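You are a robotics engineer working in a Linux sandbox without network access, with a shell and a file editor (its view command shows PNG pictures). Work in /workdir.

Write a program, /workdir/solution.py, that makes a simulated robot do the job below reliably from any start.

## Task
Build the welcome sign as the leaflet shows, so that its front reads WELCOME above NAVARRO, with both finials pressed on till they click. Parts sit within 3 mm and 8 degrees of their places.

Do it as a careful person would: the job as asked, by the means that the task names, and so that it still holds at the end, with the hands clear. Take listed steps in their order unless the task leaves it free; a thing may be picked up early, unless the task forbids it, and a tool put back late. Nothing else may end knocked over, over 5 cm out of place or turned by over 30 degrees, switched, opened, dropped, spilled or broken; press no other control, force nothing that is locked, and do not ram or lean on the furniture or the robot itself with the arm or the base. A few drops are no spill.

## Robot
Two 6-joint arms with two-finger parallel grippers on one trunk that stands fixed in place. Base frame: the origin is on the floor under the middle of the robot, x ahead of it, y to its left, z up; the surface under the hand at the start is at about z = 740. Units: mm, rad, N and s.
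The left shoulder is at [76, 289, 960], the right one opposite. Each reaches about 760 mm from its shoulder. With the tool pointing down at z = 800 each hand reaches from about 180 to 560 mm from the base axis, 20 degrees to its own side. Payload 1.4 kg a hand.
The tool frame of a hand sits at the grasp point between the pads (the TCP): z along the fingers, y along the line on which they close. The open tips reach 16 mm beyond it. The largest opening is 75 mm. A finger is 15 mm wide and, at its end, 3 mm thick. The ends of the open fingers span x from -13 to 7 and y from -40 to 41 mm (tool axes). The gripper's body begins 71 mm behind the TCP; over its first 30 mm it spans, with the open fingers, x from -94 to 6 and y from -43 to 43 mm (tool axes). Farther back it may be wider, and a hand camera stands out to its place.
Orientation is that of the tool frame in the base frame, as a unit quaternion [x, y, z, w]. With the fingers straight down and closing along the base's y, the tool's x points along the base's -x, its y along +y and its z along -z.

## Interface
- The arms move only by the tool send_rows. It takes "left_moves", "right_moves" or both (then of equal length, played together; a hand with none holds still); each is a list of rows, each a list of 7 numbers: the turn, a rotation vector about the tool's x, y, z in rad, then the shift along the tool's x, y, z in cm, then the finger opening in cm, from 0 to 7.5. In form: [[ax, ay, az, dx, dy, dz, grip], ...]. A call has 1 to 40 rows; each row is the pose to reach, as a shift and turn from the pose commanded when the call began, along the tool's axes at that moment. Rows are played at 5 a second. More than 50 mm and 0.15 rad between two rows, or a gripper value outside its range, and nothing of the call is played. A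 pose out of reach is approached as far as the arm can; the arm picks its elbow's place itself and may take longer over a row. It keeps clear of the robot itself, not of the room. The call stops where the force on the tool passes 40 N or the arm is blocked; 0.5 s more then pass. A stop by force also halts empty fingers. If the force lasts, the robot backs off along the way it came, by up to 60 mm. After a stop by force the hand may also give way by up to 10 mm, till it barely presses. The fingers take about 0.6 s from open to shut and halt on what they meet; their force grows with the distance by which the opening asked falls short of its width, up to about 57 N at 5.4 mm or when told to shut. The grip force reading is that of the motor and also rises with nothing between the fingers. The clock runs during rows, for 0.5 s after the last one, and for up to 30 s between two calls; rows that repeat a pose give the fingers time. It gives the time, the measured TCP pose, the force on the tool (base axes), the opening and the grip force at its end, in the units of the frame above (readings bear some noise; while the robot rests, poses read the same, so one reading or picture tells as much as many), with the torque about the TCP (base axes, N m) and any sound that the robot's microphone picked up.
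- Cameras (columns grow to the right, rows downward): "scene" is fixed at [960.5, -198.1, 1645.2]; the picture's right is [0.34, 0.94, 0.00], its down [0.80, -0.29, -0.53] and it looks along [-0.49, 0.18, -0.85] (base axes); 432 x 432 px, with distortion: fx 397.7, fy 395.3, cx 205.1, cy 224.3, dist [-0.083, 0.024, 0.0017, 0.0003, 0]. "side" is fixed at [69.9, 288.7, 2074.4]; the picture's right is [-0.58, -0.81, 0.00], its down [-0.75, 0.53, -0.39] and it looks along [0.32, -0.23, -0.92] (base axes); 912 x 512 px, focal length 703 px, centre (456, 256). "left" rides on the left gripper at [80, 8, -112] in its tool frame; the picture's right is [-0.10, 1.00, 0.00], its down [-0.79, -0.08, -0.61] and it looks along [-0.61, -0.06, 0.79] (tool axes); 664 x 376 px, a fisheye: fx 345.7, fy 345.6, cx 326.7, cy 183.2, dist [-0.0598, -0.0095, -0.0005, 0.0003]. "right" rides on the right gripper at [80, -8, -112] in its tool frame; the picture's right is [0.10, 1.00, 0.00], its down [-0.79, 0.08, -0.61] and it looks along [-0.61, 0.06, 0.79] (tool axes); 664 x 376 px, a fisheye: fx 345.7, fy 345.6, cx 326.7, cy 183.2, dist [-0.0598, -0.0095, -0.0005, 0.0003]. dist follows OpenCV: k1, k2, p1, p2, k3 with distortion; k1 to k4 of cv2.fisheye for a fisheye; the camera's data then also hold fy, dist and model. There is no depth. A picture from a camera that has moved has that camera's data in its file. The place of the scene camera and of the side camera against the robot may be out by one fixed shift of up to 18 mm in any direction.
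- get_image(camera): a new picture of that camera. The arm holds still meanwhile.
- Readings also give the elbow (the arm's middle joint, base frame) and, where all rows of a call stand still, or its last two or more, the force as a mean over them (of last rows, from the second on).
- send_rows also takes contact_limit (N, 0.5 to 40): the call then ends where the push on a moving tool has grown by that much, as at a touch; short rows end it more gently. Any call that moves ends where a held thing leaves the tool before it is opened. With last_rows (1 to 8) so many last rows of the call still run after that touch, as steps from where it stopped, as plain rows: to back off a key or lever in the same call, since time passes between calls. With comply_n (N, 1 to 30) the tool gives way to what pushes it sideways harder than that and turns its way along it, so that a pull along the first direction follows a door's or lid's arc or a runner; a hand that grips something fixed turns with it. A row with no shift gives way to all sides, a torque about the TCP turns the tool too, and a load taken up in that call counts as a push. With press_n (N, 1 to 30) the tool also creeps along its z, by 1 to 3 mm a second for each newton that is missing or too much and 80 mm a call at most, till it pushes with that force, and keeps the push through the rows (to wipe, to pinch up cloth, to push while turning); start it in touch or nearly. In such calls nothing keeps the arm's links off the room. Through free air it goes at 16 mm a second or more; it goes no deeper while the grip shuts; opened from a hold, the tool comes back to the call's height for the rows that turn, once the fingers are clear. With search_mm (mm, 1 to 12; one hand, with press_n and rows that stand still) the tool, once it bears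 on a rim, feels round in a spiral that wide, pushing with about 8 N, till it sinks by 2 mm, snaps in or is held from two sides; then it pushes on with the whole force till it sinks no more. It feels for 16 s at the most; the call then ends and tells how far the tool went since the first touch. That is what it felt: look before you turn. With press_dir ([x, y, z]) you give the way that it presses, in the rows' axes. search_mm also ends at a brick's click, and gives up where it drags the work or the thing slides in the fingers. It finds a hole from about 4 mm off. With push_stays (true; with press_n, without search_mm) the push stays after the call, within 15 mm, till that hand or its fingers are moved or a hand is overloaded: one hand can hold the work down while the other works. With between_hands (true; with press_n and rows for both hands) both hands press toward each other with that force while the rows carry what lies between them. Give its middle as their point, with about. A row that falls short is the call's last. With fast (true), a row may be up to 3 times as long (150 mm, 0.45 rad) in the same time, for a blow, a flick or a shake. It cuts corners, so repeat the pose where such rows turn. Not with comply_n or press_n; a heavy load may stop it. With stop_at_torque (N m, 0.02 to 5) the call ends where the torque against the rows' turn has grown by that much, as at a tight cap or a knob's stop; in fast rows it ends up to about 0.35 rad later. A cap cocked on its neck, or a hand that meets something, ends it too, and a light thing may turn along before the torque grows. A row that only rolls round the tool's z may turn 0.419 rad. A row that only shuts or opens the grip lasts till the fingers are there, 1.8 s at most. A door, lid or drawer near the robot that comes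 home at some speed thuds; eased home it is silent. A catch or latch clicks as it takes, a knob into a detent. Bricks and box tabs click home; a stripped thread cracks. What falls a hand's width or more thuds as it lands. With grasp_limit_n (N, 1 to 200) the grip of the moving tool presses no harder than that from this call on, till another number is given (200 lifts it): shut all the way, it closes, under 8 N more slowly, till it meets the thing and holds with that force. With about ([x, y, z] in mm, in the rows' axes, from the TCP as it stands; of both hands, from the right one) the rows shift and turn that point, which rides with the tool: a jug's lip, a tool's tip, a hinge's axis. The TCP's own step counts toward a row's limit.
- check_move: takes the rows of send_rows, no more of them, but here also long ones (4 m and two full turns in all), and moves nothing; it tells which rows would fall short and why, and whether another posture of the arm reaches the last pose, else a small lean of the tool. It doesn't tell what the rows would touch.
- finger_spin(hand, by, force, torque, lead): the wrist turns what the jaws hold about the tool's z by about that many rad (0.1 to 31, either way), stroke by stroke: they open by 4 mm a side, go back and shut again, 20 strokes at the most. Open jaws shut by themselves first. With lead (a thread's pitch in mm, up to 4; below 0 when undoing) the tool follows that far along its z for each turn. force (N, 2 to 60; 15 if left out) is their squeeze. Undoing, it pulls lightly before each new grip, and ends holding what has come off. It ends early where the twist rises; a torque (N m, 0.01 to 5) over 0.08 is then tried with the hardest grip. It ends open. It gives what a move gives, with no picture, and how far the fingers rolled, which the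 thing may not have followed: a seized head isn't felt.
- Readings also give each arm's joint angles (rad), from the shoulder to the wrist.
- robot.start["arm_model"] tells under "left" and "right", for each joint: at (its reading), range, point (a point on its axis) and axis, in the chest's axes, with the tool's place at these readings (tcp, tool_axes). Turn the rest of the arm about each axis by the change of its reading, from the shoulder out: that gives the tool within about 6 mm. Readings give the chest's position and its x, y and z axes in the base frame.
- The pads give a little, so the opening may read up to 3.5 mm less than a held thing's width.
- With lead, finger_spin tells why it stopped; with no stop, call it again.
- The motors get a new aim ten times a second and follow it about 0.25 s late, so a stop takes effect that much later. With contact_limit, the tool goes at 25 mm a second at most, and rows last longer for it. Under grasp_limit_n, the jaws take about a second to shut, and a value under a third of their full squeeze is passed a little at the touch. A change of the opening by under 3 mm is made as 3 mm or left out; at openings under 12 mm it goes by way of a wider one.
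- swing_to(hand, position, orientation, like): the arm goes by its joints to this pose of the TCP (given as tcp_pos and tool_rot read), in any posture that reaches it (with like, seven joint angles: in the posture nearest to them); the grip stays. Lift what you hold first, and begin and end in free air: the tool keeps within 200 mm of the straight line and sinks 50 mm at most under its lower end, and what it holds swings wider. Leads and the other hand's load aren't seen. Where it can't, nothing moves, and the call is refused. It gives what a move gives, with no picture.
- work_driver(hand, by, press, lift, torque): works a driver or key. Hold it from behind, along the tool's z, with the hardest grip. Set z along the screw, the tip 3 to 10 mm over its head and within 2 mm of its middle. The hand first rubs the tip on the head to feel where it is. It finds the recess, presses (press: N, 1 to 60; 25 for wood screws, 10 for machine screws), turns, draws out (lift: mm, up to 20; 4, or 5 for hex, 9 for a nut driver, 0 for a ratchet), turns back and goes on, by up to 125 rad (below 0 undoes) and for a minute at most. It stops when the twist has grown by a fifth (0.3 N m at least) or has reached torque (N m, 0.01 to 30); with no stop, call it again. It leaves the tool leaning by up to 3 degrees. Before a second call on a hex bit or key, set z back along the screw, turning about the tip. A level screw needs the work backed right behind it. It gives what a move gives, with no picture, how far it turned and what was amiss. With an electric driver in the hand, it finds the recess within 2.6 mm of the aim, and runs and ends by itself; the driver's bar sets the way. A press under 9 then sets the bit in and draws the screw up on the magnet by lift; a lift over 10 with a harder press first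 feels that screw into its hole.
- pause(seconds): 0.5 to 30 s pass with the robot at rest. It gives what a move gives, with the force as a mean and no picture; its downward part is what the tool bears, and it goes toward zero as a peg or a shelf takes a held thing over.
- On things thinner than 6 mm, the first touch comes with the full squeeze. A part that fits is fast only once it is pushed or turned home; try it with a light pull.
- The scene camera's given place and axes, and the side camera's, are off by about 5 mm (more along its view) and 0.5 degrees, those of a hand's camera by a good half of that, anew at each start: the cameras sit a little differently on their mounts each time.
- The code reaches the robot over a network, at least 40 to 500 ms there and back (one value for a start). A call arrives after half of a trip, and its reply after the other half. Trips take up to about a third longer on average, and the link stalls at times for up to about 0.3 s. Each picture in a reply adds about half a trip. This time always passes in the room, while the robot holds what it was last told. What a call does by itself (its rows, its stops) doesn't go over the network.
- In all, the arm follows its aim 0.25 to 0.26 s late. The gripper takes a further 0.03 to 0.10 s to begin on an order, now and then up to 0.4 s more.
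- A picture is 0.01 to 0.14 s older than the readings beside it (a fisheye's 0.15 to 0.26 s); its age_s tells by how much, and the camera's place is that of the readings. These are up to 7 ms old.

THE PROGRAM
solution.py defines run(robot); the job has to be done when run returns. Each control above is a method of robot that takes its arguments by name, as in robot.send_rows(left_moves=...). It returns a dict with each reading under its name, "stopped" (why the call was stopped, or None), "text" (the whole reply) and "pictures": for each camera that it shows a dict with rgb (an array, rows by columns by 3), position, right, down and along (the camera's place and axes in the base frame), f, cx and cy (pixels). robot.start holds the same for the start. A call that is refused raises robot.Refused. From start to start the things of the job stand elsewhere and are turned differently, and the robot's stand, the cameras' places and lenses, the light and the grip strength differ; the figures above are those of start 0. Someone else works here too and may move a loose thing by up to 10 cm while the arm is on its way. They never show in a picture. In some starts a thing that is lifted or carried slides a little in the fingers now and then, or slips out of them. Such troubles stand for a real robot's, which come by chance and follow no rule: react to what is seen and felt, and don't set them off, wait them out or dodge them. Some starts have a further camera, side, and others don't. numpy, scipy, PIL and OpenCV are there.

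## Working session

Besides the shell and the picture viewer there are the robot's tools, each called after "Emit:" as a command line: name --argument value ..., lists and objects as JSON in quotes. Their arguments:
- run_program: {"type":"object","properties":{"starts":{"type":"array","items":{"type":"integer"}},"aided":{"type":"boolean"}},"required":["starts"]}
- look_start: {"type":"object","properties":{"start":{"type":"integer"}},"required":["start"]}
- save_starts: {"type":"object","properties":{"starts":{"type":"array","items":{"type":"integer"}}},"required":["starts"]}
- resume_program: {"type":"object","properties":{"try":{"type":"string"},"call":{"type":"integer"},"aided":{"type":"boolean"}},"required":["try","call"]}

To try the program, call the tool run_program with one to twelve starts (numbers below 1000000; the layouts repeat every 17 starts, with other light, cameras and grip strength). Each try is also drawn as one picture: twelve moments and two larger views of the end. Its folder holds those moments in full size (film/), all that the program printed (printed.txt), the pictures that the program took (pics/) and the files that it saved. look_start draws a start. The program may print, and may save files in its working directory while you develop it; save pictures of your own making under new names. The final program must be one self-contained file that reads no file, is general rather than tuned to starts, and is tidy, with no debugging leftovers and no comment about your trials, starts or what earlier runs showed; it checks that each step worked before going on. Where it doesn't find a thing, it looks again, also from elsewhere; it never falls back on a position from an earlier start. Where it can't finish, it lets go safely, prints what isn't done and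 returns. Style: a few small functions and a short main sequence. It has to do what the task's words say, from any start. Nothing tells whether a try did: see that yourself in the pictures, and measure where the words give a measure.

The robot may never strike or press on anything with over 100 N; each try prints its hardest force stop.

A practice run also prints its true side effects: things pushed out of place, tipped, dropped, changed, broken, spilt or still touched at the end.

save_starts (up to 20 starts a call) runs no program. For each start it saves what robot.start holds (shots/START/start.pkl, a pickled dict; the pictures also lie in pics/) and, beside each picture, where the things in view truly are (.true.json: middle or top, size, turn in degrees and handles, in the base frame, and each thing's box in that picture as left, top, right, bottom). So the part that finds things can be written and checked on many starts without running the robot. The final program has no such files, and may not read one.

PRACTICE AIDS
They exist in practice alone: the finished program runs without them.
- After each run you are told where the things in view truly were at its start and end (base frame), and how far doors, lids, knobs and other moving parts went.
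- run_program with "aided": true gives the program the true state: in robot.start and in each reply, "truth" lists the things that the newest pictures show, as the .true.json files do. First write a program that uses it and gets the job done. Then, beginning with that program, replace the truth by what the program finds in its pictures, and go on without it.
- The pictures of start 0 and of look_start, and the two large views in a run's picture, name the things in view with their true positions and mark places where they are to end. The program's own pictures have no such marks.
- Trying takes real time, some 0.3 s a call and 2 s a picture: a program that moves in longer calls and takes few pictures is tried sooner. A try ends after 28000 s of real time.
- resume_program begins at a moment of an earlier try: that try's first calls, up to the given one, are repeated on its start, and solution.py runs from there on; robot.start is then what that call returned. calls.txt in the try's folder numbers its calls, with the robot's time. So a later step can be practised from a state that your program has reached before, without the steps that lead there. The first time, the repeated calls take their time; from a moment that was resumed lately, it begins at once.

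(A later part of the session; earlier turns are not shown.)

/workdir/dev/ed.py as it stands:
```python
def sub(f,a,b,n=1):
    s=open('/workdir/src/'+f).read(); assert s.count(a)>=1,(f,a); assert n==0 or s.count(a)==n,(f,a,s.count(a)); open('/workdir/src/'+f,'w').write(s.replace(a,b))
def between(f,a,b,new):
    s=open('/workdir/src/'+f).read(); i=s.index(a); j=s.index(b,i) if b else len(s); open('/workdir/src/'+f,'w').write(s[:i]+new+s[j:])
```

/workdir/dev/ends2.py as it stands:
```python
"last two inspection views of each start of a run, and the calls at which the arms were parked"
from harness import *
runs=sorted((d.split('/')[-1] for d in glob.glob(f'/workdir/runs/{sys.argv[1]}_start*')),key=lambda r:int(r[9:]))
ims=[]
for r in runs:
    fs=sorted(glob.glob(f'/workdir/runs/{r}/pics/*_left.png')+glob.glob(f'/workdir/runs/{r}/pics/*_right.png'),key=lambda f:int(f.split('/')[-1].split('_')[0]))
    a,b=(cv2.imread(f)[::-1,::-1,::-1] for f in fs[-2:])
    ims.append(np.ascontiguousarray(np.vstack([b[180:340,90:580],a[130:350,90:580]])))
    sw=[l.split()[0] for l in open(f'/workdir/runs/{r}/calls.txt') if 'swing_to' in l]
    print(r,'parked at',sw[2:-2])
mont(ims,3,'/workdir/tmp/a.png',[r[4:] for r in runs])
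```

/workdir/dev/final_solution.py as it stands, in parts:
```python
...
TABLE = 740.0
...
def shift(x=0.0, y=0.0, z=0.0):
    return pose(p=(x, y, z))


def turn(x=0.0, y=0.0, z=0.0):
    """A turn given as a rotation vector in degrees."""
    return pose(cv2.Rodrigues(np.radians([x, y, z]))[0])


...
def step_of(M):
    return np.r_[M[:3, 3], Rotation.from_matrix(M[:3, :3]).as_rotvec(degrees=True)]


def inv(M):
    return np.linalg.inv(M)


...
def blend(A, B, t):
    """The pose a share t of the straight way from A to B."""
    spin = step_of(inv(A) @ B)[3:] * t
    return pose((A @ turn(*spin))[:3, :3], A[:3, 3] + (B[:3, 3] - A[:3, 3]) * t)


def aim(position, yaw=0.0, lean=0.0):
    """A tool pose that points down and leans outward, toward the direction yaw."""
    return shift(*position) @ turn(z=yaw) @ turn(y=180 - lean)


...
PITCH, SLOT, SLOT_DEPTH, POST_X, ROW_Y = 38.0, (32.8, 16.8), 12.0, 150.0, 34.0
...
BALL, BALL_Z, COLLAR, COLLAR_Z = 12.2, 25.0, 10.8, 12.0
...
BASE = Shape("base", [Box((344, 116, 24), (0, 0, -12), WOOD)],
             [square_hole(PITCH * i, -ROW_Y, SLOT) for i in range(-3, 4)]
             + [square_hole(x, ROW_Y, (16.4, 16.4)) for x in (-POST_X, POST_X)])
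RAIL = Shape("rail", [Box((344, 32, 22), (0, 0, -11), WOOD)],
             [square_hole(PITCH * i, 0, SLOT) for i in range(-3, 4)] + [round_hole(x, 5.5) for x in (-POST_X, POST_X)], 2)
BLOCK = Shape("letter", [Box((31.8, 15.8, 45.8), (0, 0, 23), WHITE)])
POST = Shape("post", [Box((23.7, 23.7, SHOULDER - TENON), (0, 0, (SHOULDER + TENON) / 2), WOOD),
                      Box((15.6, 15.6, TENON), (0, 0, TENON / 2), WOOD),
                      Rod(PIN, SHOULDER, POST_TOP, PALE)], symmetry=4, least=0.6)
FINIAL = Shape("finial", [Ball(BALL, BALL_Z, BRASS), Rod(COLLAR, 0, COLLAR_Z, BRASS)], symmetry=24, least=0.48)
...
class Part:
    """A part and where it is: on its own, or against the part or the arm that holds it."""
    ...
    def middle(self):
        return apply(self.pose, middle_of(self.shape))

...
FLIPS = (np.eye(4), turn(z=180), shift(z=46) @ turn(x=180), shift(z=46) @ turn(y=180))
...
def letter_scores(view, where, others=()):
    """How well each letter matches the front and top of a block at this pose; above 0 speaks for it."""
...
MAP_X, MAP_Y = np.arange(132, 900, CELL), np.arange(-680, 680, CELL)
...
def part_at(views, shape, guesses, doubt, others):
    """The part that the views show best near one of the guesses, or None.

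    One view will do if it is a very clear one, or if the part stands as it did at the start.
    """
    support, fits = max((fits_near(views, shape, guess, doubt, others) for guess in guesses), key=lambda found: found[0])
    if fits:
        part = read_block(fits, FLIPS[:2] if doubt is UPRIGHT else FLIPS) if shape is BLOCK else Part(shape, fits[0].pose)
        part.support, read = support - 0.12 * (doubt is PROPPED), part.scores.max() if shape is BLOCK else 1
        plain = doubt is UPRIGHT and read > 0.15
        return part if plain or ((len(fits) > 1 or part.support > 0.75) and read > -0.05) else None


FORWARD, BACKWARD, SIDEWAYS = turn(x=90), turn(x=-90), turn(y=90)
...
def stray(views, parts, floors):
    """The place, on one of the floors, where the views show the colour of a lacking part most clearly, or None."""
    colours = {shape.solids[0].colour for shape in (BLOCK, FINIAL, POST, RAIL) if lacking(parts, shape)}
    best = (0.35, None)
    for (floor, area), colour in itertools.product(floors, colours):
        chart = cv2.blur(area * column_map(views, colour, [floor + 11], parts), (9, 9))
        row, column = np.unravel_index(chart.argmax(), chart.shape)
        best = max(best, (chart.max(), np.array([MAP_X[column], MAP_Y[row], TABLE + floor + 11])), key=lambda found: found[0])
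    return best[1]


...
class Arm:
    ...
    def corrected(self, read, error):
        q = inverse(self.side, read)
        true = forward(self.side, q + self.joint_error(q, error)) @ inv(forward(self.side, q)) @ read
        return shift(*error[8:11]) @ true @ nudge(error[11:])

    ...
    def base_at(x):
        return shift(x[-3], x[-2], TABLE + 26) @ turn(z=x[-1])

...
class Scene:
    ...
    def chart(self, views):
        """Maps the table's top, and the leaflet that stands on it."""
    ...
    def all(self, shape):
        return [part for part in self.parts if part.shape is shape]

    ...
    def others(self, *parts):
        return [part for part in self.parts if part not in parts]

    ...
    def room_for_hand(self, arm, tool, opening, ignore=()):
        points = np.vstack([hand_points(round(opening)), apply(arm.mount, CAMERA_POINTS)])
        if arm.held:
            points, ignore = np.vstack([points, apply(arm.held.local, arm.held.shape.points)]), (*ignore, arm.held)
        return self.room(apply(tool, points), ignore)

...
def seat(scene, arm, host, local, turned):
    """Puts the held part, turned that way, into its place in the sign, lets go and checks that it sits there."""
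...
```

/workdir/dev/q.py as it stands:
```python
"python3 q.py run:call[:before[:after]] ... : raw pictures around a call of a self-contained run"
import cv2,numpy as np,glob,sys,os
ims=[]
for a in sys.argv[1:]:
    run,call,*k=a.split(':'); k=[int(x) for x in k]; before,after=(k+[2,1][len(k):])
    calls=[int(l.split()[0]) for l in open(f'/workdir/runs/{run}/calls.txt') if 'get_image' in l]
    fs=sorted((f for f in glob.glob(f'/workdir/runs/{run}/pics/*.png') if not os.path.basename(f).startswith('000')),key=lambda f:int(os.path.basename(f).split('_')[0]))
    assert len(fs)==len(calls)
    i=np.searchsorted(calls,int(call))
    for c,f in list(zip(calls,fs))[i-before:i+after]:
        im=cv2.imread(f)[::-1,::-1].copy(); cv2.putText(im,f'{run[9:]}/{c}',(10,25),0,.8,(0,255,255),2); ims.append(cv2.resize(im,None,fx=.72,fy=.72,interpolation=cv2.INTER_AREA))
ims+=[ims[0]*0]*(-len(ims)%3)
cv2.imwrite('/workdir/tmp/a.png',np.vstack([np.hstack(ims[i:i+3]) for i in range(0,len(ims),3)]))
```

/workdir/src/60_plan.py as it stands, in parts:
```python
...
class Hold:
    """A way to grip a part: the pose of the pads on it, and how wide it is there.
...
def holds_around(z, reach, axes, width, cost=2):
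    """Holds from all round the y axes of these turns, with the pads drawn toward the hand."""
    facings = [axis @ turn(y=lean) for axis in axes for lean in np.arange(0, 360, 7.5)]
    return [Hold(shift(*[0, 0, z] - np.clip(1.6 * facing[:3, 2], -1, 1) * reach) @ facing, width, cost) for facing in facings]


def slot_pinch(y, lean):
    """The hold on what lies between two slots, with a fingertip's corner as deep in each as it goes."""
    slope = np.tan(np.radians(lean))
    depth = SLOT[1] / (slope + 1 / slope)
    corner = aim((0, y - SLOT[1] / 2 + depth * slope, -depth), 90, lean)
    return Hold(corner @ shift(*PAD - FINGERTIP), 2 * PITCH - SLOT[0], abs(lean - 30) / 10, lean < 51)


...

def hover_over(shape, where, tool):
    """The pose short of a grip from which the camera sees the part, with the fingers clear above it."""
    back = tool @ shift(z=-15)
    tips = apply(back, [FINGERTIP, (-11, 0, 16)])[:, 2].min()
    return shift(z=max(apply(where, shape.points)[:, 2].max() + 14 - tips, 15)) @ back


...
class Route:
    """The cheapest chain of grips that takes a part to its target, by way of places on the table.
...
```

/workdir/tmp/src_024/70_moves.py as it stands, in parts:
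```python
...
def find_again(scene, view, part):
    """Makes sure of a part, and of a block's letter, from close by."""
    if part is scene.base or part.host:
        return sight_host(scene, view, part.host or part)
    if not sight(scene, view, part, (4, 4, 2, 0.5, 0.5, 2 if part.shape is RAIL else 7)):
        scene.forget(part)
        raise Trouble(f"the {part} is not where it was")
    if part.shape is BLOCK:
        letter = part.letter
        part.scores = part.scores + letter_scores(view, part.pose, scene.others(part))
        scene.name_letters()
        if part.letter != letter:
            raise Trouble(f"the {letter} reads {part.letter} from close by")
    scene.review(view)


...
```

```bash
cd /workdir/dev; cmp ../solution.py ../tmp/final_048.py && echo restored; ./build.sh; awk 'length>124{print FILENAME": "FNR": "length": "$0}' ../src/*.py | grep -v 'log('; grep -n -i "start" final_solution.py | grep '"""\|#'; sed -n 20,45p ../src/60_plan.py
```

```text
restored
../src/35_find.py: 75: 128:     """How well the views bear out a guess, from 0 to 1, and their good fits that agree with the best one, which comes first."""
../src/35_find.py: 156: 126:         best = max(best, (chart.max(), np.array([MAP_X[column], MAP_Y[row], TABLE + floor + 11])), key=lambda found: found[0])
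../src/40_arm.py: 19: 125:     return np.min([camera - 30, gripper - 98, np.hypot(x[0] - 60, np.abs(y[0]) - 300) - 110, tools[..., 0, 3] - 192], axis=0)
../src/45_calibrate.py: 81: 126:         return np.array([step_of(inv(base_at(x) @ inv(base) @ view.camera @ inv(arm.mount)) @ arm.corrected(view.read, error))
../src/50_scene.py: 260: 126:     """Looks closely at a place where a part may be: standing, fallen or propped up, on the table, on the sign or in its seat.
../src/60_plan.py: 20: 126:     return [Hold(shift(*[0, 0, z] - np.clip(1.6 * facing[:3, 2], -1, 1) * reach) @ facing, width, cost) for facing in facings]
../src/60_plan.py: 40: 128:     + [Hold(shift(z=BALL_Z) @ turn(x=roll) @ turn(y=lean) @ shift(-5), 24, 20)  # rolled, the hand lies flatter and goes farther
../src/60_plan.py: 71: 128:     lying = [turn(x=86), turn(x=-86)] if shape is FINIAL else [FORWARD, BACKWARD] + [SIDEWAYS, inv(SIDEWAYS)] * (shape is BLOCK)
../src/60_plan.py: 133: 125:             clear = self.scene.room_for_hand(arm, tool, hold.width, [self.part, self.scene.base, *self.scene.all(RAIL)]) > -3
../src/60_plan.py: 169: 125:         routes.append(Route(scene, part, target, places, [np.linalg.norm(p[:2, 3] - part.middle[:2]) / 200 for p in places]))
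../src/60_plan.py: 222: 125:             passed = [Part(BASE, blend(start, goal, share)) for share in np.linspace(0.1, 1, 8)] if goal is not start else []
../src/70_moves.py: 57: 125:         letter, scores = part.letter, np.array([letter_scores(view, part.pose @ flip, scene.others(part)) for flip in FLIPS])
../src/70_moves.py: 243: 126:     """How far the view shows a part off its place. If it is higher than allowed, it counts as loose and Trouble is raised."""
1722:    """Grips the part where it stands; start is its pose as the hold counts it."""
    return [Hold(shift(*[0, 0, z] - np.clip(1.6 * facing[:3, 2], -1, 1) * reach) @ facing, width, cost) for facing in facings]


def slot_pinch(y, lean):
    """The hold on what lies between two slots, with a fingertip's corner as deep in each as it goes."""
    slope = np.tan(np.radians(lean))
    depth = SLOT[1] / (slope + 1 / slope)
    corner = aim((0, y - SLOT[1] / 2 + depth * slope, -depth), 90, lean)
    return Hold(corner @ shift(*PAD - FINGERTIP), 2 * PITCH - SLOT[0], abs(lean - 30) / 10, lean < 51)


HOLDS = {
    BLOCK: [Hold(aim((0, 0, 40), 90, lean), 32, abs(lean - 25) / 10 + 12 * (lean > 35), True) for lean in range(15, 46, 5)]
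    + [hold for axes, width in (([turn(z=90), turn(z=-90)], 32), ([turn(), turn(z=180)], 16), ([FORWARD, BACKWARD], 46))
       for hold in holds_around(23, (10, 5, 17), axes, width)],
    POST: [Hold(aim((0, 0, 58), 90, lean), 24, abs(lean - 19) / 4 + 25 * (lean > 25), True) for lean in range(15, 36, 5)]
    + holds_around(58, (3, 3, 8), [turn()], 24)
    + [Hold(aim((0, 0, 103), yaw, lean), 10, 3) for yaw in range(0, 90, 15) for lean in np.arange(10, 140, 7.5)],
    FINIAL: [Hold(aim((0, 0, BALL_Z), 90, lean), 24, abs(lean - 20) / 5, True) for lean in range(10, 36, 5)]
    + holds_around(BALL_Z, 0, [turn()], 24) + holds_around(BALL_Z, 0, [turn(x=-25), turn(x=25)], 24, 4)
    + [Hold(shift(z=BALL_Z) @ turn(x=roll) @ turn(y=lean) @ shift(-5), 24, 20)  # rolled, the hand lies flatter and goes farther
       for roll in (-40, 40) for lean in (125, 128)]
    + holds_around(18.5, 0, [FORWARD, BACKWARD], 37, 6)[::48],
    RAIL: [slot_pinch(0, lean) for lean in (25, 30, 35, 40, 45, 52)]
    + [Hold(aim((0, 0, -8), 0, lean), 32, 3) for lean in range(-10, 41, 10)]
    + [Hold(shift(z=-11) @ side @ aim((0, 0, 10), 0, lean), 22, 3)
```

```bash
cd /workdir/dev; python3 - <<'E'
from ed import *
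sub('35_find.py','''"""How well the views bear out a guess, from 0 to 1, and their good fits that agree with the best one, which comes first."""''',
'''"""How well the views bear out a guess, from 0 to 1, and their good fits that agree, the best first."""''')
sub('35_find.py','''or if the part stands as it did at the start.''','''or if the part plainly stands upright on the table.''')
sub('35_find.py','''    best = (0.35, None)
''','''    clearest, place = 0.35, None
''')
sub('35_find.py','''        best = max(best, (chart.max(), np.array([MAP_X[column], MAP_Y[row], TABLE + floor + 11])), key=lambda found: found[0])
    return best[1]''','''        if chart.max() > clearest:
            clearest, place = chart.max(), np.array([MAP_X[column], MAP_Y[row], TABLE + floor + 11])
    return place''')
sub('40_arm.py','''    return np.min([camera - 30, gripper - 98, np.hypot(x[0] - 60, np.abs(y[0]) - 300) - 110, tools[..., 0, 3] - 192], axis=0)''',
'''    shoulder = np.hypot(x[0] - 60, np.abs(y[0]) - 300)
    return np.min([camera - 30, gripper - 98, shoulder - 110, tools[..., 0, 3] - 192], axis=0)''')
sub('45_calibrate.py','''        return np.array([step_of(inv(base_at(x) @ inv(base) @ view.camera @ inv(arm.mount)) @ arm.corrected(view.read, error))
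                         for arm, seen, error in zip(arms, sights, np.split(x[:-3], 2)) for view, base in seen])''',
'''        tools = [(base_at(x) @ inv(base) @ view.camera @ inv(arm.mount), arm.corrected(view.read, error))
                 for arm, seen, error in zip(arms, sights, np.split(x[:-3], 2)) for view, base in seen]
        return np.array([step_of(inv(by_sight) @ by_joints) for by_sight, by_joints in tools])''')
sub('50_scene.py','''"""Looks closely at a place where a part may be: standing, fallen or propped up, on the table, on the sign or in its seat.''',
'''"""Looks closely at a place where a part may stand, lie or lean: on the table, on the sign or in its seat.''')
sub('60_plan.py','''    return [Hold(shift(*[0, 0, z] - np.clip(1.6 * facing[:3, 2], -1, 1) * reach) @ facing, width, cost) for facing in facings]''',
'''    return [Hold(shift(*[0, 0, z] - np.clip(1.6 * facing[:3, 2], -1, 1) * reach) @ facing, width, cost)
            for facing in facings]''')
between('60_plan.py','HOLDS = {','def hover_over','''BLOCK_HOLDS = (  # by its sides for the slot; for moving it about, by any two faces
    [Hold(aim((0, 0, 40), 90, lean), 32, abs(lean - 25) / 10 + 12 * (lean > 35), True) for lean in range(15, 46, 5)]
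    + [hold for axes, width in (([turn(z=90), turn(z=-90)], 32), ([turn(), turn(z=180)], 16), ([FORWARD, BACKWARD], 46))
       for hold in holds_around(23, (10, 5, 17), axes, width)])
POST_HOLDS = (  # by its shaft for the socket; for moving it about, by the shaft or the pin
    [Hold(aim((0, 0, 58), 90, lean), 24, abs(lean - 19) / 4 + 25 * (lean > 25), True) for lean in range(15, 36, 5)]
    + holds_around(58, (3, 3, 8), [turn()], 24)
    + [Hold(aim((0, 0, 103), yaw, lean), 10, 3) for yaw in range(0, 90, 15) for lean in np.arange(10, 140, 7.5)])
FINIAL_HOLDS = (  # by its ball, with the hand rolled where it has to reach far, or by its two ends
    [Hold(aim((0, 0, BALL_Z), 90, lean), 24, abs(lean - 20) / 5, True) for lean in range(10, 36, 5)]
    + holds_around(BALL_Z, 0, [turn()], 24) + holds_around(BALL_Z, 0, [turn(x=-25), turn(x=25)], 24, 4)
    + [Hold(shift(z=BALL_Z) @ turn(x=roll) @ turn(y=lean) @ shift(-5), 24, 20) for roll in (-40, 40) for lean in (125, 128)]
    + holds_around(18.5, 0, [FORWARD, BACKWARD], 37, 6)[::48])
RAIL_HOLDS = (  # in two slots for the pins; for moving it about, across its middle
    [slot_pinch(0, lean) for lean in (25, 30, 35, 40, 45, 52)]
    + [Hold(aim((0, 0, -8), 0, lean), 32, 3) for lean in range(-10, 41, 10)]
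    + [Hold(shift(z=-11) @ side @ aim((0, 0, 10), 0, lean), 22, 3)
       for side in (FORWARD, BACKWARD) for lean in range(-10, 41, 10)])
HOLDS = {BLOCK: BLOCK_HOLDS, POST: POST_HOLDS, FINIAL: FINIAL_HOLDS, RAIL: RAIL_HOLDS,
         BASE: [slot_pinch(-ROW_Y, lean) for lean in range(25, 51, 5)]}


''')
sub('60_plan.py','''    lying = [turn(x=86), turn(x=-86)] if shape is FINIAL else [FORWARD, BACKWARD] + [SIDEWAYS, inv(SIDEWAYS)] * (shape is BLOCK)
''','''    lying = {FINIAL: [turn(x=86), turn(x=-86)],
             BLOCK: [FORWARD, BACKWARD, SIDEWAYS, inv(SIDEWAYS)]}.get(shape, [FORWARD, BACKWARD])
''')
sub('60_plan.py','''            clear = self.scene.room_for_hand(arm, tool, hold.width, [self.part, self.scene.base, *self.scene.all(RAIL)]) > -3
''','''            touched = [self.part, self.scene.base, *self.scene.all(RAIL)]
            clear = self.scene.room_for_hand(arm, tool, hold.width, touched) > -3
''')
sub('60_plan.py','''        routes.append(Route(scene, part, target, places, [np.linalg.norm(p[:2, 3] - part.middle[:2]) / 200 for p in places]))
''','''        tolls = [np.linalg.norm(place[:2, 3] - part.middle[:2]) / 200 for place in places]
        routes.append(Route(scene, part, target, places, tolls))
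''')
sub('60_plan.py','''[Part(BASE, blend(start, goal, share)) for share in np.linspace(0.1, 1, 8)] if goal''','''[Part(BASE, blend(start, goal, t)) for t in np.linspace(0.1, 1, 8)] if goal''')
sub('70_moves.py','''        letter, scores = part.letter, np.array([letter_scores(view, part.pose @ flip, scene.others(part)) for flip in FLIPS])
''','''        letter = part.letter
        scores = np.array([letter_scores(view, part.pose @ flip, scene.others(part)) for flip in FLIPS])
''')
sub('70_moves.py','''"""How far the view shows a part off its place. If it is higher than allowed, it counts as loose and Trouble is raised."""''',
'''"""How far the view shows a part off its place. One that is higher than allowed counts as loose: Trouble is raised."""''')
E
./build.sh; awk 'length>124{print FILENAME": "FNR": "length}' final_solution.py; python3 unused.py
export OMP_NUM_THREADS=1 OPENBLAS_NUM_THREADS=1; (for s in 118 201 208 236 ; do python3 fuzz.py $s 1; done > ../tmp/r_a.txt 2>&1 &  for s in 316 318 363 375; do python3 fuzz.py $s 1; done > ../tmp/r_b.txt 2>&1; wait); cat ../tmp/r_a.txt ../tmp/r_b.txt
```

```text
def run
arg edges eye
124 2106
[(35, '__init__'), (26, 'advance'), (25, 'survey'), (23, 'calibrate_joints'), (22, 'travel'), (22, 'take'), (22, 'find_again'), (21, 'search'), (21, 'put_down'), (21, '__init__')]
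118 built takes 32 base [440.  60.] -90 39s {}
201 built takes 32 base [440. -40.] -90 45s {}
208 STUCK no hand can bring the finial to its place takes 20 base [440.  60.] -90 54s {'forgot finial': 20, 'no hand can bring the finial to its place': 20}
236 built takes 30 base [440.  -0.] -90 41s {}
316 built takes 33 base [440.  -0.] -90 41s {}
318 built takes 32 base [440.  -0.] -90 52s {}
363 built takes 32 base [440.  -0.] -90 62s {}
375 STUCK no hand can bring the finial to its place takes 19 base [440.  20.] -90 41s {'forgot finial': 20, 'no hand can bring the finial to its place': 20}
```

```bash
cd /workdir/dev; pgrep -af fuzz.py; cp final_solution.py ../solution.py; cp final_solution.py ../tmp/final_051.py; python3 -m py_compile ../solution.py && echo ok; grep -n "^import\|^from\|open(\|pickle\|truth" ../solution.py; ls ../runs | tail -3
```

```text
ok
7:import contextlib
8:import copy
9:import functools
10:import itertools
12:import cv2
13:import numpy as np
14:from scipy.optimize import least_squares, linear_sum_assignment
15:from scipy.spatial.transform import Rotation
048_start115
049_start96
050_start95
```

Emit:
run_program --starts '[116,117,118,119,120,121,122,123,124]'

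```text
start 116: the program ran to its end; ended at 1486 s after 579 calls; force stops 0; side effects: none; picture: runs/051_start116/film.png
truly, at the start (base frame, mm): sign base middle [615.0, 53.0, 753.0], turned -79.0 degrees; sign post middle [643.0, 364.0, 808.0], turned -89.0 degrees; sign post middle [645.0, 294.0, 808.0], turned -89.0 degrees; letter rail middle [427.0, -16.0, 751.0], turned -77.0 degrees; letter block middle [537.0, -304.0, 763.0], turned -78.0 degrees; letter block middle [455.0, 323.0, 763.0], turned -84.0 degrees; letter block middle [527.0, -253.0, 763.0], turned -98.0 degrees; letter block middle [545.0, 391.0, 763.0], turned -61.0 degrees; letter block middle [612.0, -168.0, 763.0], turned -99.0 degrees; letter block middle [477.0, 249.0, 763.0], turned -92.0 degrees; letter block middle [404.0, -230.0, 763.0], turned -69.0 degrees; letter block middle [553.0, 463.0, 763.0], turned -122.0 degrees; letter block middle [532.0, -159.0, 763.0], turned -96.0 degrees; letter block middle [376.0, 410.0, 763.0], turned -125.0 degrees; letter block middle [559.0, 310.0, 763.0], turned -55.0 degrees; letter block middle [456.0, -262.0, 763.0], turned -100.0 degrees
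truly, at the end (base frame, mm): sign base middle [446.0, 38.0, 753.0], turned -90.0 degrees; sign post middle [480.0, 188.0, 808.0], turned 180.0 degrees; sign post middle [478.0, -112.0, 808.0], turned 180.0 degrees; letter rail middle [479.0, 39.0, 843.0], turned -90.0 degrees; letter block middle [480.0, 153.0, 865.0], turned -90.0 degrees; letter block middle [480.0, 115.0, 865.0], turned -90.0 degrees; letter block middle [480.0, 77.0, 865.0], turned -90.0 degrees; letter block middle [479.0, 39.0, 865.0], turned -91.0 degrees; letter block middle [411.0, -75.0, 777.0], turned -90.0 degrees; letter block middle [479.0, -37.0, 865.0], turned -91.0 degrees; letter block middle [478.0, -76.0, 865.0], turned -90.0 degrees; letter block middle [413.0, 153.0, 777.0], turned -90.0 degrees; letter block middle [412.0, 39.0, 777.0], turned -92.0 degrees; letter block middle [412.0, 77.0, 777.0], turned -91.0 degrees; letter block middle [412.0, 115.0, 777.0], turned -90.0 degrees; letter block middle [411.0, -37.0, 777.0], turned -91.0 degrees
The sign is built.

start 117: the program ran to its end; ended at 1400 s after 572 calls; force stops 0; side effects: none; picture: runs/051_start117/film.png
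truly, at the start (base frame, mm): sign base middle [524.0, -51.0, 753.0], turned -70.0 degrees; sign post middle [629.0, 274.0, 808.0], turned -96.0 degrees; sign post middle [622.0, 205.0, 808.0], turned -96.0 degrees; letter rail middle [315.0, -64.0, 751.0], turned -79.0 degrees; letter block middle [346.0, -342.0, 763.0], turned -127.0 degrees; letter block middle [343.0, 250.0, 763.0], turned -84.0 degrees; letter block middle [289.0, -330.0, 763.0], turned -99.0 degrees; letter block middle [322.0, 179.0, 763.0], turned -85.0 degrees; letter block middle [507.0, -265.0, 763.0], turned -72.0 degrees; letter block middle [473.0, 168.0, 763.0], turned -62.0 degrees; letter block middle [514.0, -373.0, 763.0], turned -75.0 degrees; letter block middle [437.0, 380.0, 763.0], turned -84.0 degrees; letter block middle [416.0, -334.0, 763.0], turned -119.0 degrees; letter block middle [405.0, 250.0, 763.0], turned -121.0 degrees; letter block middle [517.0, 216.0, 763.0], turned -66.0 degrees; letter block middle [380.0, -269.0, 763.0], turned -69.0 degrees
truly, at the end (base frame, mm): sign base middle [441.0, -34.0, 753.0], turned -91.0 degrees; sign post middle [476.0, 116.0, 808.0], turned 179.0 degrees; sign post middle [473.0, -184.0, 808.0], turned 179.0 degrees; letter rail middle [475.0, -34.0, 843.0], turned -91.0 degrees; letter block middle [476.0, 80.0, 865.0], turned -90.0 degrees; letter block middle [476.0, 42.0, 865.0], turned -90.0 degrees; letter block middle [475.0, 4.0, 865.0], turned -91.0 degrees; letter block middle [475.0, -34.0, 865.0], turned -90.0 degrees; letter block middle [406.0, -148.0, 777.0], turned -90.0 degrees; letter block middle [475.0, -110.0, 865.0], turned -91.0 degrees; letter block middle [474.0, -148.0, 865.0], turned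 -90.0 degrees; letter block middle [408.0, 81.0, 777.0], turned -92.0 degrees; letter block middle [407.0, -33.0, 777.0], turned -91.0 degrees; letter block middle [408.0, 5.0, 777.0], turned -91.0 degrees; letter block middle [408.0, 43.0, 777.0], turned -92.0 degrees; letter block middle [407.0, -109.0, 777.0], turned -91.0 degrees
The sign is built.

start 118: the program ran to its end; ended at 1349 s after 559 calls; force stops 0; side effects: none; picture: runs/051_start118/film.png
truly, at the start (base frame, mm): sign base middle [575.0, -18.0, 753.0], turned -85.0 degrees; sign post middle [642.0, 349.0, 808.0], turned -76.0 degrees; sign post middle [659.0, 281.0, 808.0], turned -76.0 degrees; letter rail middle [399.0, -40.0, 751.0], turned -107.0 degrees; letter block middle [621.0, -358.0, 763.0], turned -79.0 degrees; letter block middle [573.0, 377.0, 763.0], turned -84.0 degrees; letter block middle [399.0, -314.0, 763.0], turned -114.0 degrees; letter block middle [401.0, 197.0, 763.0], turned -67.0 degrees; letter block middle [559.0, -255.0, 763.0], turned -91.0 degrees; letter block middle [492.0, 203.0, 763.0], turned -100.0 degrees; letter block middle [375.0, -262.0, 763.0], turned -110.0 degrees; letter block middle [517.0, 360.0, 763.0], turned -62.0 degrees; letter block middle [486.0, -363.0, 763.0], turned -92.0 degrees; letter block middle [399.0, 265.0, 763.0], turned -127.0 degrees; letter block middle [565.0, 317.0, 763.0], turned -104.0 degrees; letter block middle [564.0, -306.0, 763.0], turned -101.0 degrees
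truly, at the end (base frame, mm): sign base middle [447.0, -5.0, 753.0], turned -89.0 degrees; sign post middle [478.0, 145.0, 808.0], turned -179.0 degrees; sign post middle [483.0, -155.0, 808.0], turned -179.0 degrees; letter rail middle [480.0, -4.0, 843.0], turned -89.0 degrees; letter block middle [478.0, 110.0, 865.0], turned -89.0 degrees; letter block middle [479.0, 72.0, 865.0], turned -89.0 degrees; letter block middle [479.0, 34.0, 865.0], turned -89.0 degrees; letter block middle [480.0, -4.0, 865.0], turned -89.0 degrees; letter block middle [415.0, -120.0, 777.0], turned -89.0 degrees; letter block middle [482.0, -80.0, 865.0], turned -89.0 degrees; letter block middle [482.0, -118.0, 865.0], turned -88.0 degrees; letter block middle [411.0, 108.0, 777.0], turned -90.0 degrees; letter block middle [413.0, -6.0, 777.0], turned -90.0 degrees; letter block middle [413.0, 32.0, 777.0], turned -90.0 degrees; letter block middle [412.0, 70.0, 777.0], turned -90.0 degrees; letter block middle [415.0, -82.0, 777.0], turned -90.0 degrees
The sign is built.

start 119: the program ran to its end; ended at 1409 s after 593 calls; force stops 0; side effects: none; picture: runs/051_start119/film.png
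truly, at the start (base frame, mm): sign base middle [576.0, 4.0, 753.0], turned -97.0 degrees; sign post middle [619.0, 319.0, 808.0], turned -104.0 degrees; sign post middle [602.0, 251.0, 808.0], turned -104.0 degrees; letter rail middle [365.0, -38.0, 751.0], turned -82.0 degrees; letter block middle [603.0, -322.0, 763.0], turned -83.0 degrees; letter block middle [514.0, 339.0, 763.0], turned -91.0 degrees; letter block middle [373.0, -401.0, 763.0], turned -73.0 degrees; letter block middle [320.0, 264.0, 763.0], turned -58.0 degrees; letter block middle [454.0, -175.0, 763.0], turned -63.0 degrees; letter block middle [503.0, 218.0, 763.0], turned -69.0 degrees; letter block middle [463.0, -269.0, 763.0], turned -80.0 degrees; letter block middle [464.0, 428.0, 763.0], turned -89.0 degrees; letter block middle [513.0, -247.0, 763.0], turned -61.0 degrees; letter block middle [375.0, 314.0, 763.0], turned -112.0 degrees; letter block middle [495.0, 284.0, 763.0], turned -103.0 degrees; letter block middle [583.0, -238.0, 763.0], turned -108.0 degrees
truly, at the end (base frame, mm): sign base middle [456.0, 0.0, 753.0], turned -79.0 degrees; sign post middle [516.0, -141.0, 808.0], turned -170.0 degrees; sign post middle [461.0, 154.0, 808.0], turned 11.0 degrees; letter rail middle [489.0, 7.0, 843.0], turned -79.0 degrees; letter block middle [468.0, 119.0, 865.0], turned -79.0 degrees; letter block middle [475.0, 82.0, 865.0], turned -79.0 degrees; letter block middle [482.0, 45.0, 865.0], turned -80.0 degrees; letter block middle [489.0, 7.0, 865.0], turned -79.0 degrees; letter block middle [443.0, -118.0, 777.0], turned -79.0 degrees; letter block middle [503.0, -67.0, 865.0], turned -79.0 degrees; letter block middle [510.0, -105.0, 865.0], turned -79.0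 degrees; letter block middle [401.0, 107.0, 777.0], turned -81.0 degrees; letter block middle [422.0, -6.0, 777.0], turned -81.0 degrees; letter block middle [416.0, 32.0, 777.0], turned -79.0 degrees; letter block middle [408.0, 69.0, 777.0], turned -80.0 degrees; letter block middle [436.0, -80.0, 777.0], turned -79.0 degrees
The sign is built.

start 120: the program ran to its end; ended at 1374 s after 551 calls; force stops 0; side effects: none; picture: runs/051_start120/film.png
truly, at the start (base frame, mm): sign base middle [529.0, 46.0, 753.0], turned -99.0 degrees; sign post middle [614.0, 416.0, 808.0], turned -90.0 degrees; sign post middle [614.0, 346.0, 808.0], turned -90.0 degrees; letter rail middle [382.0, 47.0, 751.0], turned -90.0 degrees; letter block middle [566.0, -339.0, 763.0], turned -112.0 degrees; letter block middle [530.0, 390.0, 763.0], turned -101.0 degrees; letter block middle [377.0, -264.0, 763.0], turned -71.0 degrees; letter block middle [405.0, 404.0, 763.0], turned -80.0 degrees; letter block middle [650.0, -85.0, 763.0], turned -64.0 degrees; letter block middle [618.0, 266.0, 763.0], turned -115.0 degrees; letter block middle [479.0, -226.0, 763.0], turned -105.0 degrees; letter block middle [484.0, 355.0, 763.0], turned -59.0 degrees; letter block middle [459.0, -300.0, 763.0], turned -62.0 degrees; letter block middle [320.0, 376.0, 763.0], turned -97.0 degrees; letter block middle [508.0, 272.0, 763.0], turned -93.0 degrees; letter block middle [649.0, -222.0, 763.0], turned -134.0 degrees
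truly, at the end (base frame, mm): sign base middle [448.0, 16.0, 753.0], turned -87.0 degrees; sign post middle [474.0, 167.0, 808.0], turned -87.0 degrees; sign post middle [489.0, -133.0, 808.0], turned -177.0 degrees; letter rail middle [481.0, 17.0, 843.0], turned -87.0 degrees; letter block middle [476.0, 131.0, 865.0], turned -88.0 degrees; letter block middle [478.0, 93.0, 865.0], turned -87.0 degrees; letter block middle [480.0, 55.0, 865.0], turned -88.0 degrees; letter block middle [482.0, 18.0, 865.0], turned -88.0 degrees; letter block middle [419.0, -100.0, 777.0], turned -87.0 degrees; letter block middle [485.0, -58.0, 865.0], turned -87.0 degrees; letter block middle [487.0, -97.0, 865.0], turned -87.0 degrees; letter block middle [408.0, 128.0, 777.0], turned -89.0 degrees; letter block middle [414.0, 14.0, 777.0], turned -88.0 degrees; letter block middle [412.0, 52.0, 777.0], turned -88.0 degrees; letter block middle [410.0, 90.0, 777.0], turned -88.0 degrees; letter block middle [418.0, -62.0, 777.0], turned -87.0 degrees
The sign is built.

start 121: the program ran to its end; ended at 1363 s after 553 calls; force stops 0; side effects: none; picture: runs/051_start121/film.png
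truly, at the start (base frame, mm): sign base middle [505.0, 11.0, 753.0], turned -94.0 degrees; sign post middle [674.0, 288.0, 808.0], turned -66.0 degrees; sign post middle [703.0, 224.0, 808.0], turned -66.0 degrees; letter rail middle [375.0, 4.0, 751.0], turned -98.0 degrees; letter block middle [560.0, -369.0, 763.0], turned -114.0 degrees; letter block middle [505.0, 347.0, 763.0], turned -71.0 degrees; letter block middle [446.0, -428.0, 763.0], turned -63.0 degrees; letter block middle [402.0, 257.0, 763.0], turned -87.0 degrees; letter block middle [616.0, -173.0, 763.0], turned -83.0 degrees; letter block middle [485.0, 234.0, 763.0], turned -107.0 degrees; letter block middle [442.0, -274.0, 763.0], turned -107.0 degrees; letter block middle [578.0, 342.0, 763.0], turned -123.0 degrees; letter block middle [538.0, -226.0, 763.0], turned -61.0 degrees; letter block middle [324.0, 246.0, 763.0], turned -118.0 degrees; letter block middle [521.0, 292.0, 763.0], turned -61.0 degrees; letter block middle [444.0, -220.0, 763.0], turned -118.0 degrees
truly, at the end (base frame, mm): sign base middle [443.0, 2.0, 753.0], turned -90.0 degrees; sign post middle [477.0, 152.0, 808.0], turned -90.0 degrees; sign post middle [477.0, -148.0, 808.0], turned -180.0 degrees; letter rail middle [477.0, 3.0, 843.0], turned -90.0 degrees; letter block middle [476.0, 117.0, 865.0], turned -90.0 degrees; letter block middle [477.0, 79.0, 865.0], turned -90.0 degrees; letter block middle [476.0, 41.0, 865.0], turned -90.0 degrees; letter block middle [477.0, 3.0, 865.0], turned -90.0 degrees; letter block middle [409.0, -112.0, 777.0], turned -90.0 degrees; letter block middle [477.0, -73.0, 865.0], turned -90.0 degrees; letter block middle [477.0, -112.0, 865.0], turned -90.0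 degrees; letter block middle [410.0, 116.0, 777.0], turned -90.0 degrees; letter block middle [409.0, 3.0, 777.0], turned -92.0 degrees; letter block middle [410.0, 41.0, 777.0], turned -90.0 degrees; letter block middle [409.0, 79.0, 777.0], turned -91.0 degrees; letter block middle [409.0, -73.0, 777.0], turned -90.0 degrees
The sign is built.

start 122: the program ran to its end; ended at 1458 s after 547 calls; force stops 0; side effects: none; picture: runs/051_start122/film.png
truly, at the start (base frame, mm): sign base middle [518.0, -51.0, 753.0], turned -94.0 degrees; sign post middle [567.0, 251.0, 808.0], turned -97.0 degrees; sign post middle [558.0, 182.0, 808.0], turned -97.0 degrees; letter rail middle [337.0, -97.0, 751.0], turned -102.0 degrees; letter block middle [583.0, -372.0, 763.0], turned -100.0 degrees; letter block middle [434.0, 279.0, 763.0], turned -109.0 degrees; letter block middle [330.0, -460.0, 763.0], turned -110.0 degrees; letter block middle [275.0, 141.0, 763.0], turned -55.0 degrees; letter block middle [428.0, -291.0, 763.0], turned -78.0 degrees; letter block middle [437.0, 197.0, 763.0], turned -86.0 degrees; letter block middle [258.0, -282.0, 763.0], turned -74.0 degrees; letter block middle [374.0, 379.0, 763.0], turned -117.0 degrees; letter block middle [398.0, -348.0, 763.0], turned -90.0 degrees; letter block middle [297.0, 307.0, 763.0], turned -105.0 degrees; letter block middle [485.0, 236.0, 763.0], turned -66.0 degrees; letter block middle [526.0, -309.0, 763.0], turned -122.0 degrees
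truly, at the end (base frame, mm): sign base middle [446.0, -26.0, 753.0], turned -99.0 degrees; sign post middle [502.0, 117.0, 808.0], turned -99.0 degrees; sign post middle [456.0, -180.0, 808.0], turned 171.0 degrees; letter rail middle [479.0, -31.0, 843.0], turned -99.0 degrees; letter block middle [496.0, 81.0, 865.0], turned -99.0 degrees; letter block middle [491.0, 44.0, 865.0], turned -99.0 degrees; letter block middle [485.0, 6.0, 865.0], turned -99.0 degrees; letter block middle [479.0, -31.0, 865.0], turned -99.0 degrees; letter block middle [395.0, -134.0, 777.0], turned -99.0 degrees; letter block middle [467.0, -106.0, 865.0], turned -99.0 degrees; letter block middle [461.0, -144.0, 865.0], turned -99.0 degrees; letter block middle [430.0, 92.0, 777.0], turned -99.0 degrees; letter block middle [412.0, -20.0, 777.0], turned -99.0 degrees; letter block middle [418.0, 17.0, 777.0], turned -99.0 degrees; letter block middle [424.0, 55.0, 777.0], turned -99.0 degrees; letter block middle [400.0, -96.0, 777.0], turned -99.0 degrees
The sign is built.

start 123: the program ran to its end; ended at 1268 s after 552 calls; force stops 0; side effects: none; picture: runs/051_start123/film.png
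truly, at the start (base frame, mm): sign base middle [425.0, -18.0, 753.0], turned -93.0 degrees; sign post middle [585.0, 338.0, 808.0], turned -86.0 degrees; sign post middle [590.0, 268.0, 808.0], turned -86.0 degrees; letter rail middle [297.0, -21.0, 751.0], turned -94.0 degrees; letter block middle [304.0, -343.0, 763.0], turned -89.0 degrees; letter block middle [485.0, 238.0, 763.0], turned -127.0 degrees; letter block middle [225.0, -257.0, 763.0], turned -74.0 degrees; letter block middle [380.0, 276.0, 763.0], turned -86.0 degrees; letter block middle [557.0, -255.0, 763.0], turned -88.0 degrees; letter block middle [440.0, 224.0, 763.0], turned -78.0 degrees; letter block middle [430.0, -245.0, 763.0], turned -109.0 degrees; letter block middle [426.0, 348.0, 763.0], turned -118.0 degrees; letter block middle [479.0, -278.0, 763.0], turned -80.0 degrees; letter block middle [271.0, 289.0, 763.0], turned -83.0 degrees; letter block middle [554.0, 184.0, 763.0], turned -67.0 degrees; letter block middle [445.0, -329.0, 763.0], turned -94.0 degrees
truly, at the end (base frame, mm): sign base middle [421.0, -19.0, 753.0], turned -93.0 degrees; sign post middle [462.0, 129.0, 808.0], turned -93.0 degrees; sign post middle [448.0, -170.0, 808.0], turned -92.0 degrees; letter rail middle [455.0, -20.0, 843.0], turned -93.0 degrees; letter block middle [461.0, 94.0, 865.0], turned -93.0 degrees; letter block middle [459.0, 56.0, 865.0], turned -92.0 degrees; letter block middle [457.0, 18.0, 865.0], turned -93.0 degrees; letter block middle [455.0, -20.0, 865.0], turned -93.0 degrees; letter block middle [382.0, -131.0, 777.0], turned -93.0 degrees; letter block middle [452.0, -96.0, 865.0], turned -93.0 degrees; letter block middle [450.0, -134.0, 865.0], turned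 -92.0 degrees; letter block middle [393.0, 97.0, 777.0], turned -93.0 degrees; letter block middle [387.0, -17.0, 777.0], turned -94.0 degrees; letter block middle [389.0, 21.0, 777.0], turned -93.0 degrees; letter block middle [391.0, 59.0, 777.0], turned -93.0 degrees; letter block middle [384.0, -93.0, 777.0], turned -93.0 degrees
The sign is built.

start 124: the program ran to its end; ended at 1440 s after 570 calls; force stops 0; side effects: none; picture: runs/051_start124/film.png
truly, at the start (base frame, mm): sign base middle [559.0, 114.0, 753.0], turned -92.0 degrees; sign post middle [758.0, 407.0, 808.0], turned -61.0 degrees; sign post middle [792.0, 346.0, 808.0], turned -61.0 degrees; letter rail middle [418.0, 37.0, 751.0], turned -74.0 degrees; letter block middle [529.0, -286.0, 763.0], turned -56.0 degrees; letter block middle [611.0, 392.0, 763.0], turned -78.0 degrees; letter block middle [531.0, -341.0, 763.0], turned -105.0 degrees; letter block middle [469.0, 286.0, 763.0], turned -94.0 degrees; letter block middle [532.0, -153.0, 763.0], turned -78.0 degrees; letter block middle [663.0, 295.0, 763.0], turned -75.0 degrees; letter block middle [443.0, -182.0, 763.0], turned -103.0 degrees; letter block middle [452.0, 422.0, 763.0], turned -90.0 degrees; letter block middle [450.0, -237.0, 763.0], turned -76.0 degrees; letter block middle [480.0, 476.0, 763.0], turned -81.0 degrees; letter block middle [444.0, 363.0, 763.0], turned -85.0 degrees; letter block middle [654.0, -155.0, 763.0], turned -126.0 degrees
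truly, at the end (base frame, mm): sign base middle [452.0, 43.0, 753.0], turned -95.0 degrees; sign post middle [473.0, -110.0, 808.0], turned 175.0 degrees; sign post middle [498.0, 189.0, 808.0], turned -95.0 degrees; letter rail middle [486.0, 40.0, 843.0], turned -95.0 degrees; letter block middle [495.0, 154.0, 865.0], turned -95.0 degrees; letter block middle [492.0, 116.0, 865.0], turned -95.0 degrees; letter block middle [489.0, 78.0, 865.0], turned -95.0 degrees; letter block middle [486.0, 40.0, 865.0], turned -95.0 degrees; letter block middle [408.0, -68.0, 777.0], turned -94.0 degrees; letter block middle [480.0, -35.0, 865.0], turned -95.0 degrees; letter block middle [476.0, -73.0, 865.0], turned -95.0 degrees; letter block middle [428.0, 159.0, 777.0], turned -95.0 degrees; letter block middle [418.0, 46.0, 777.0], turned -95.0 degrees; letter block middle [422.0, 83.0, 777.0], turned -96.0 degrees; letter block middle [425.0, 122.0, 777.0], turned -95.0 degrees; letter block middle [412.0, -30.0, 777.0], turned -95.0 degrees
The sign is built.
```

```bash
cd /workdir/dev; python3 ends2.py 051
```

```text
051_start116 parked at []
051_start117 parked at ['296', '298']
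051_start118 parked at []
051_start119 parked at ['248', '250', '271', '273']
051_start120 parked at []
051_start121 parked at ['317', '319']
051_start122 parked at ['311', '313']
051_start123 parked at []
051_start124 parked at []
```

View /workdir/tmp/a.png

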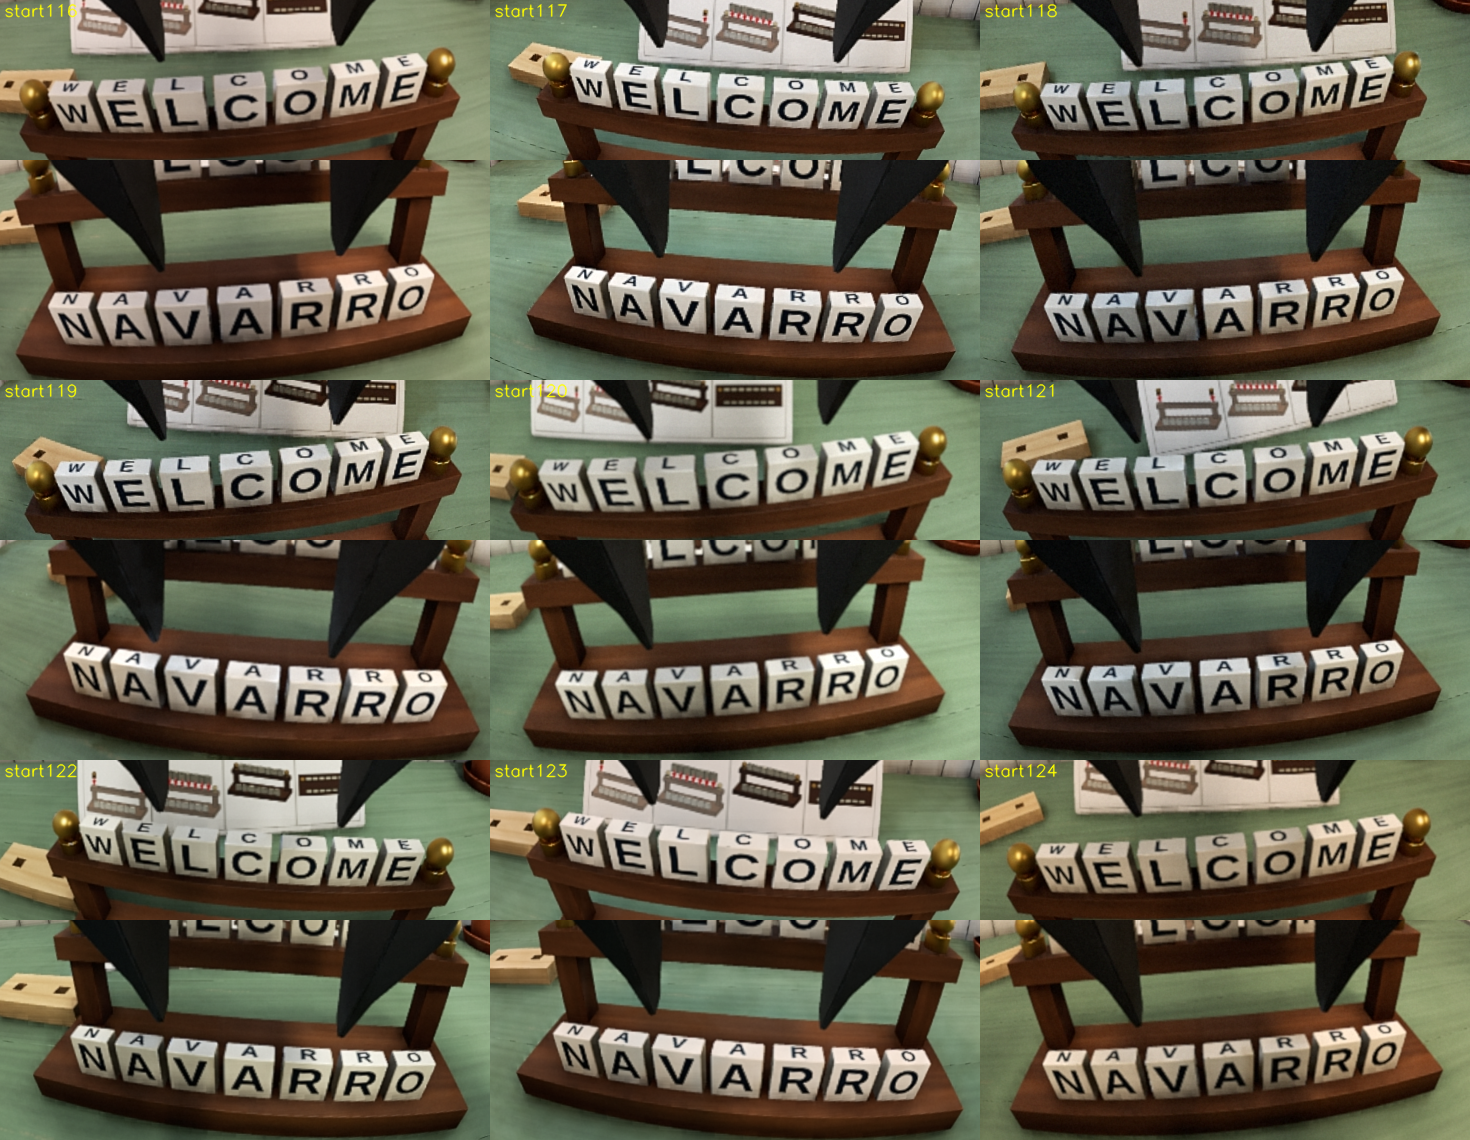

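```bash
cd /workdir/dev; python3 q.py 051_start117:296:3:3 051_start119:248:3:3 051_start119:271:3:3 051_start121:317:3:3 051_start122:311:3:3
```

```text
(no output)
```

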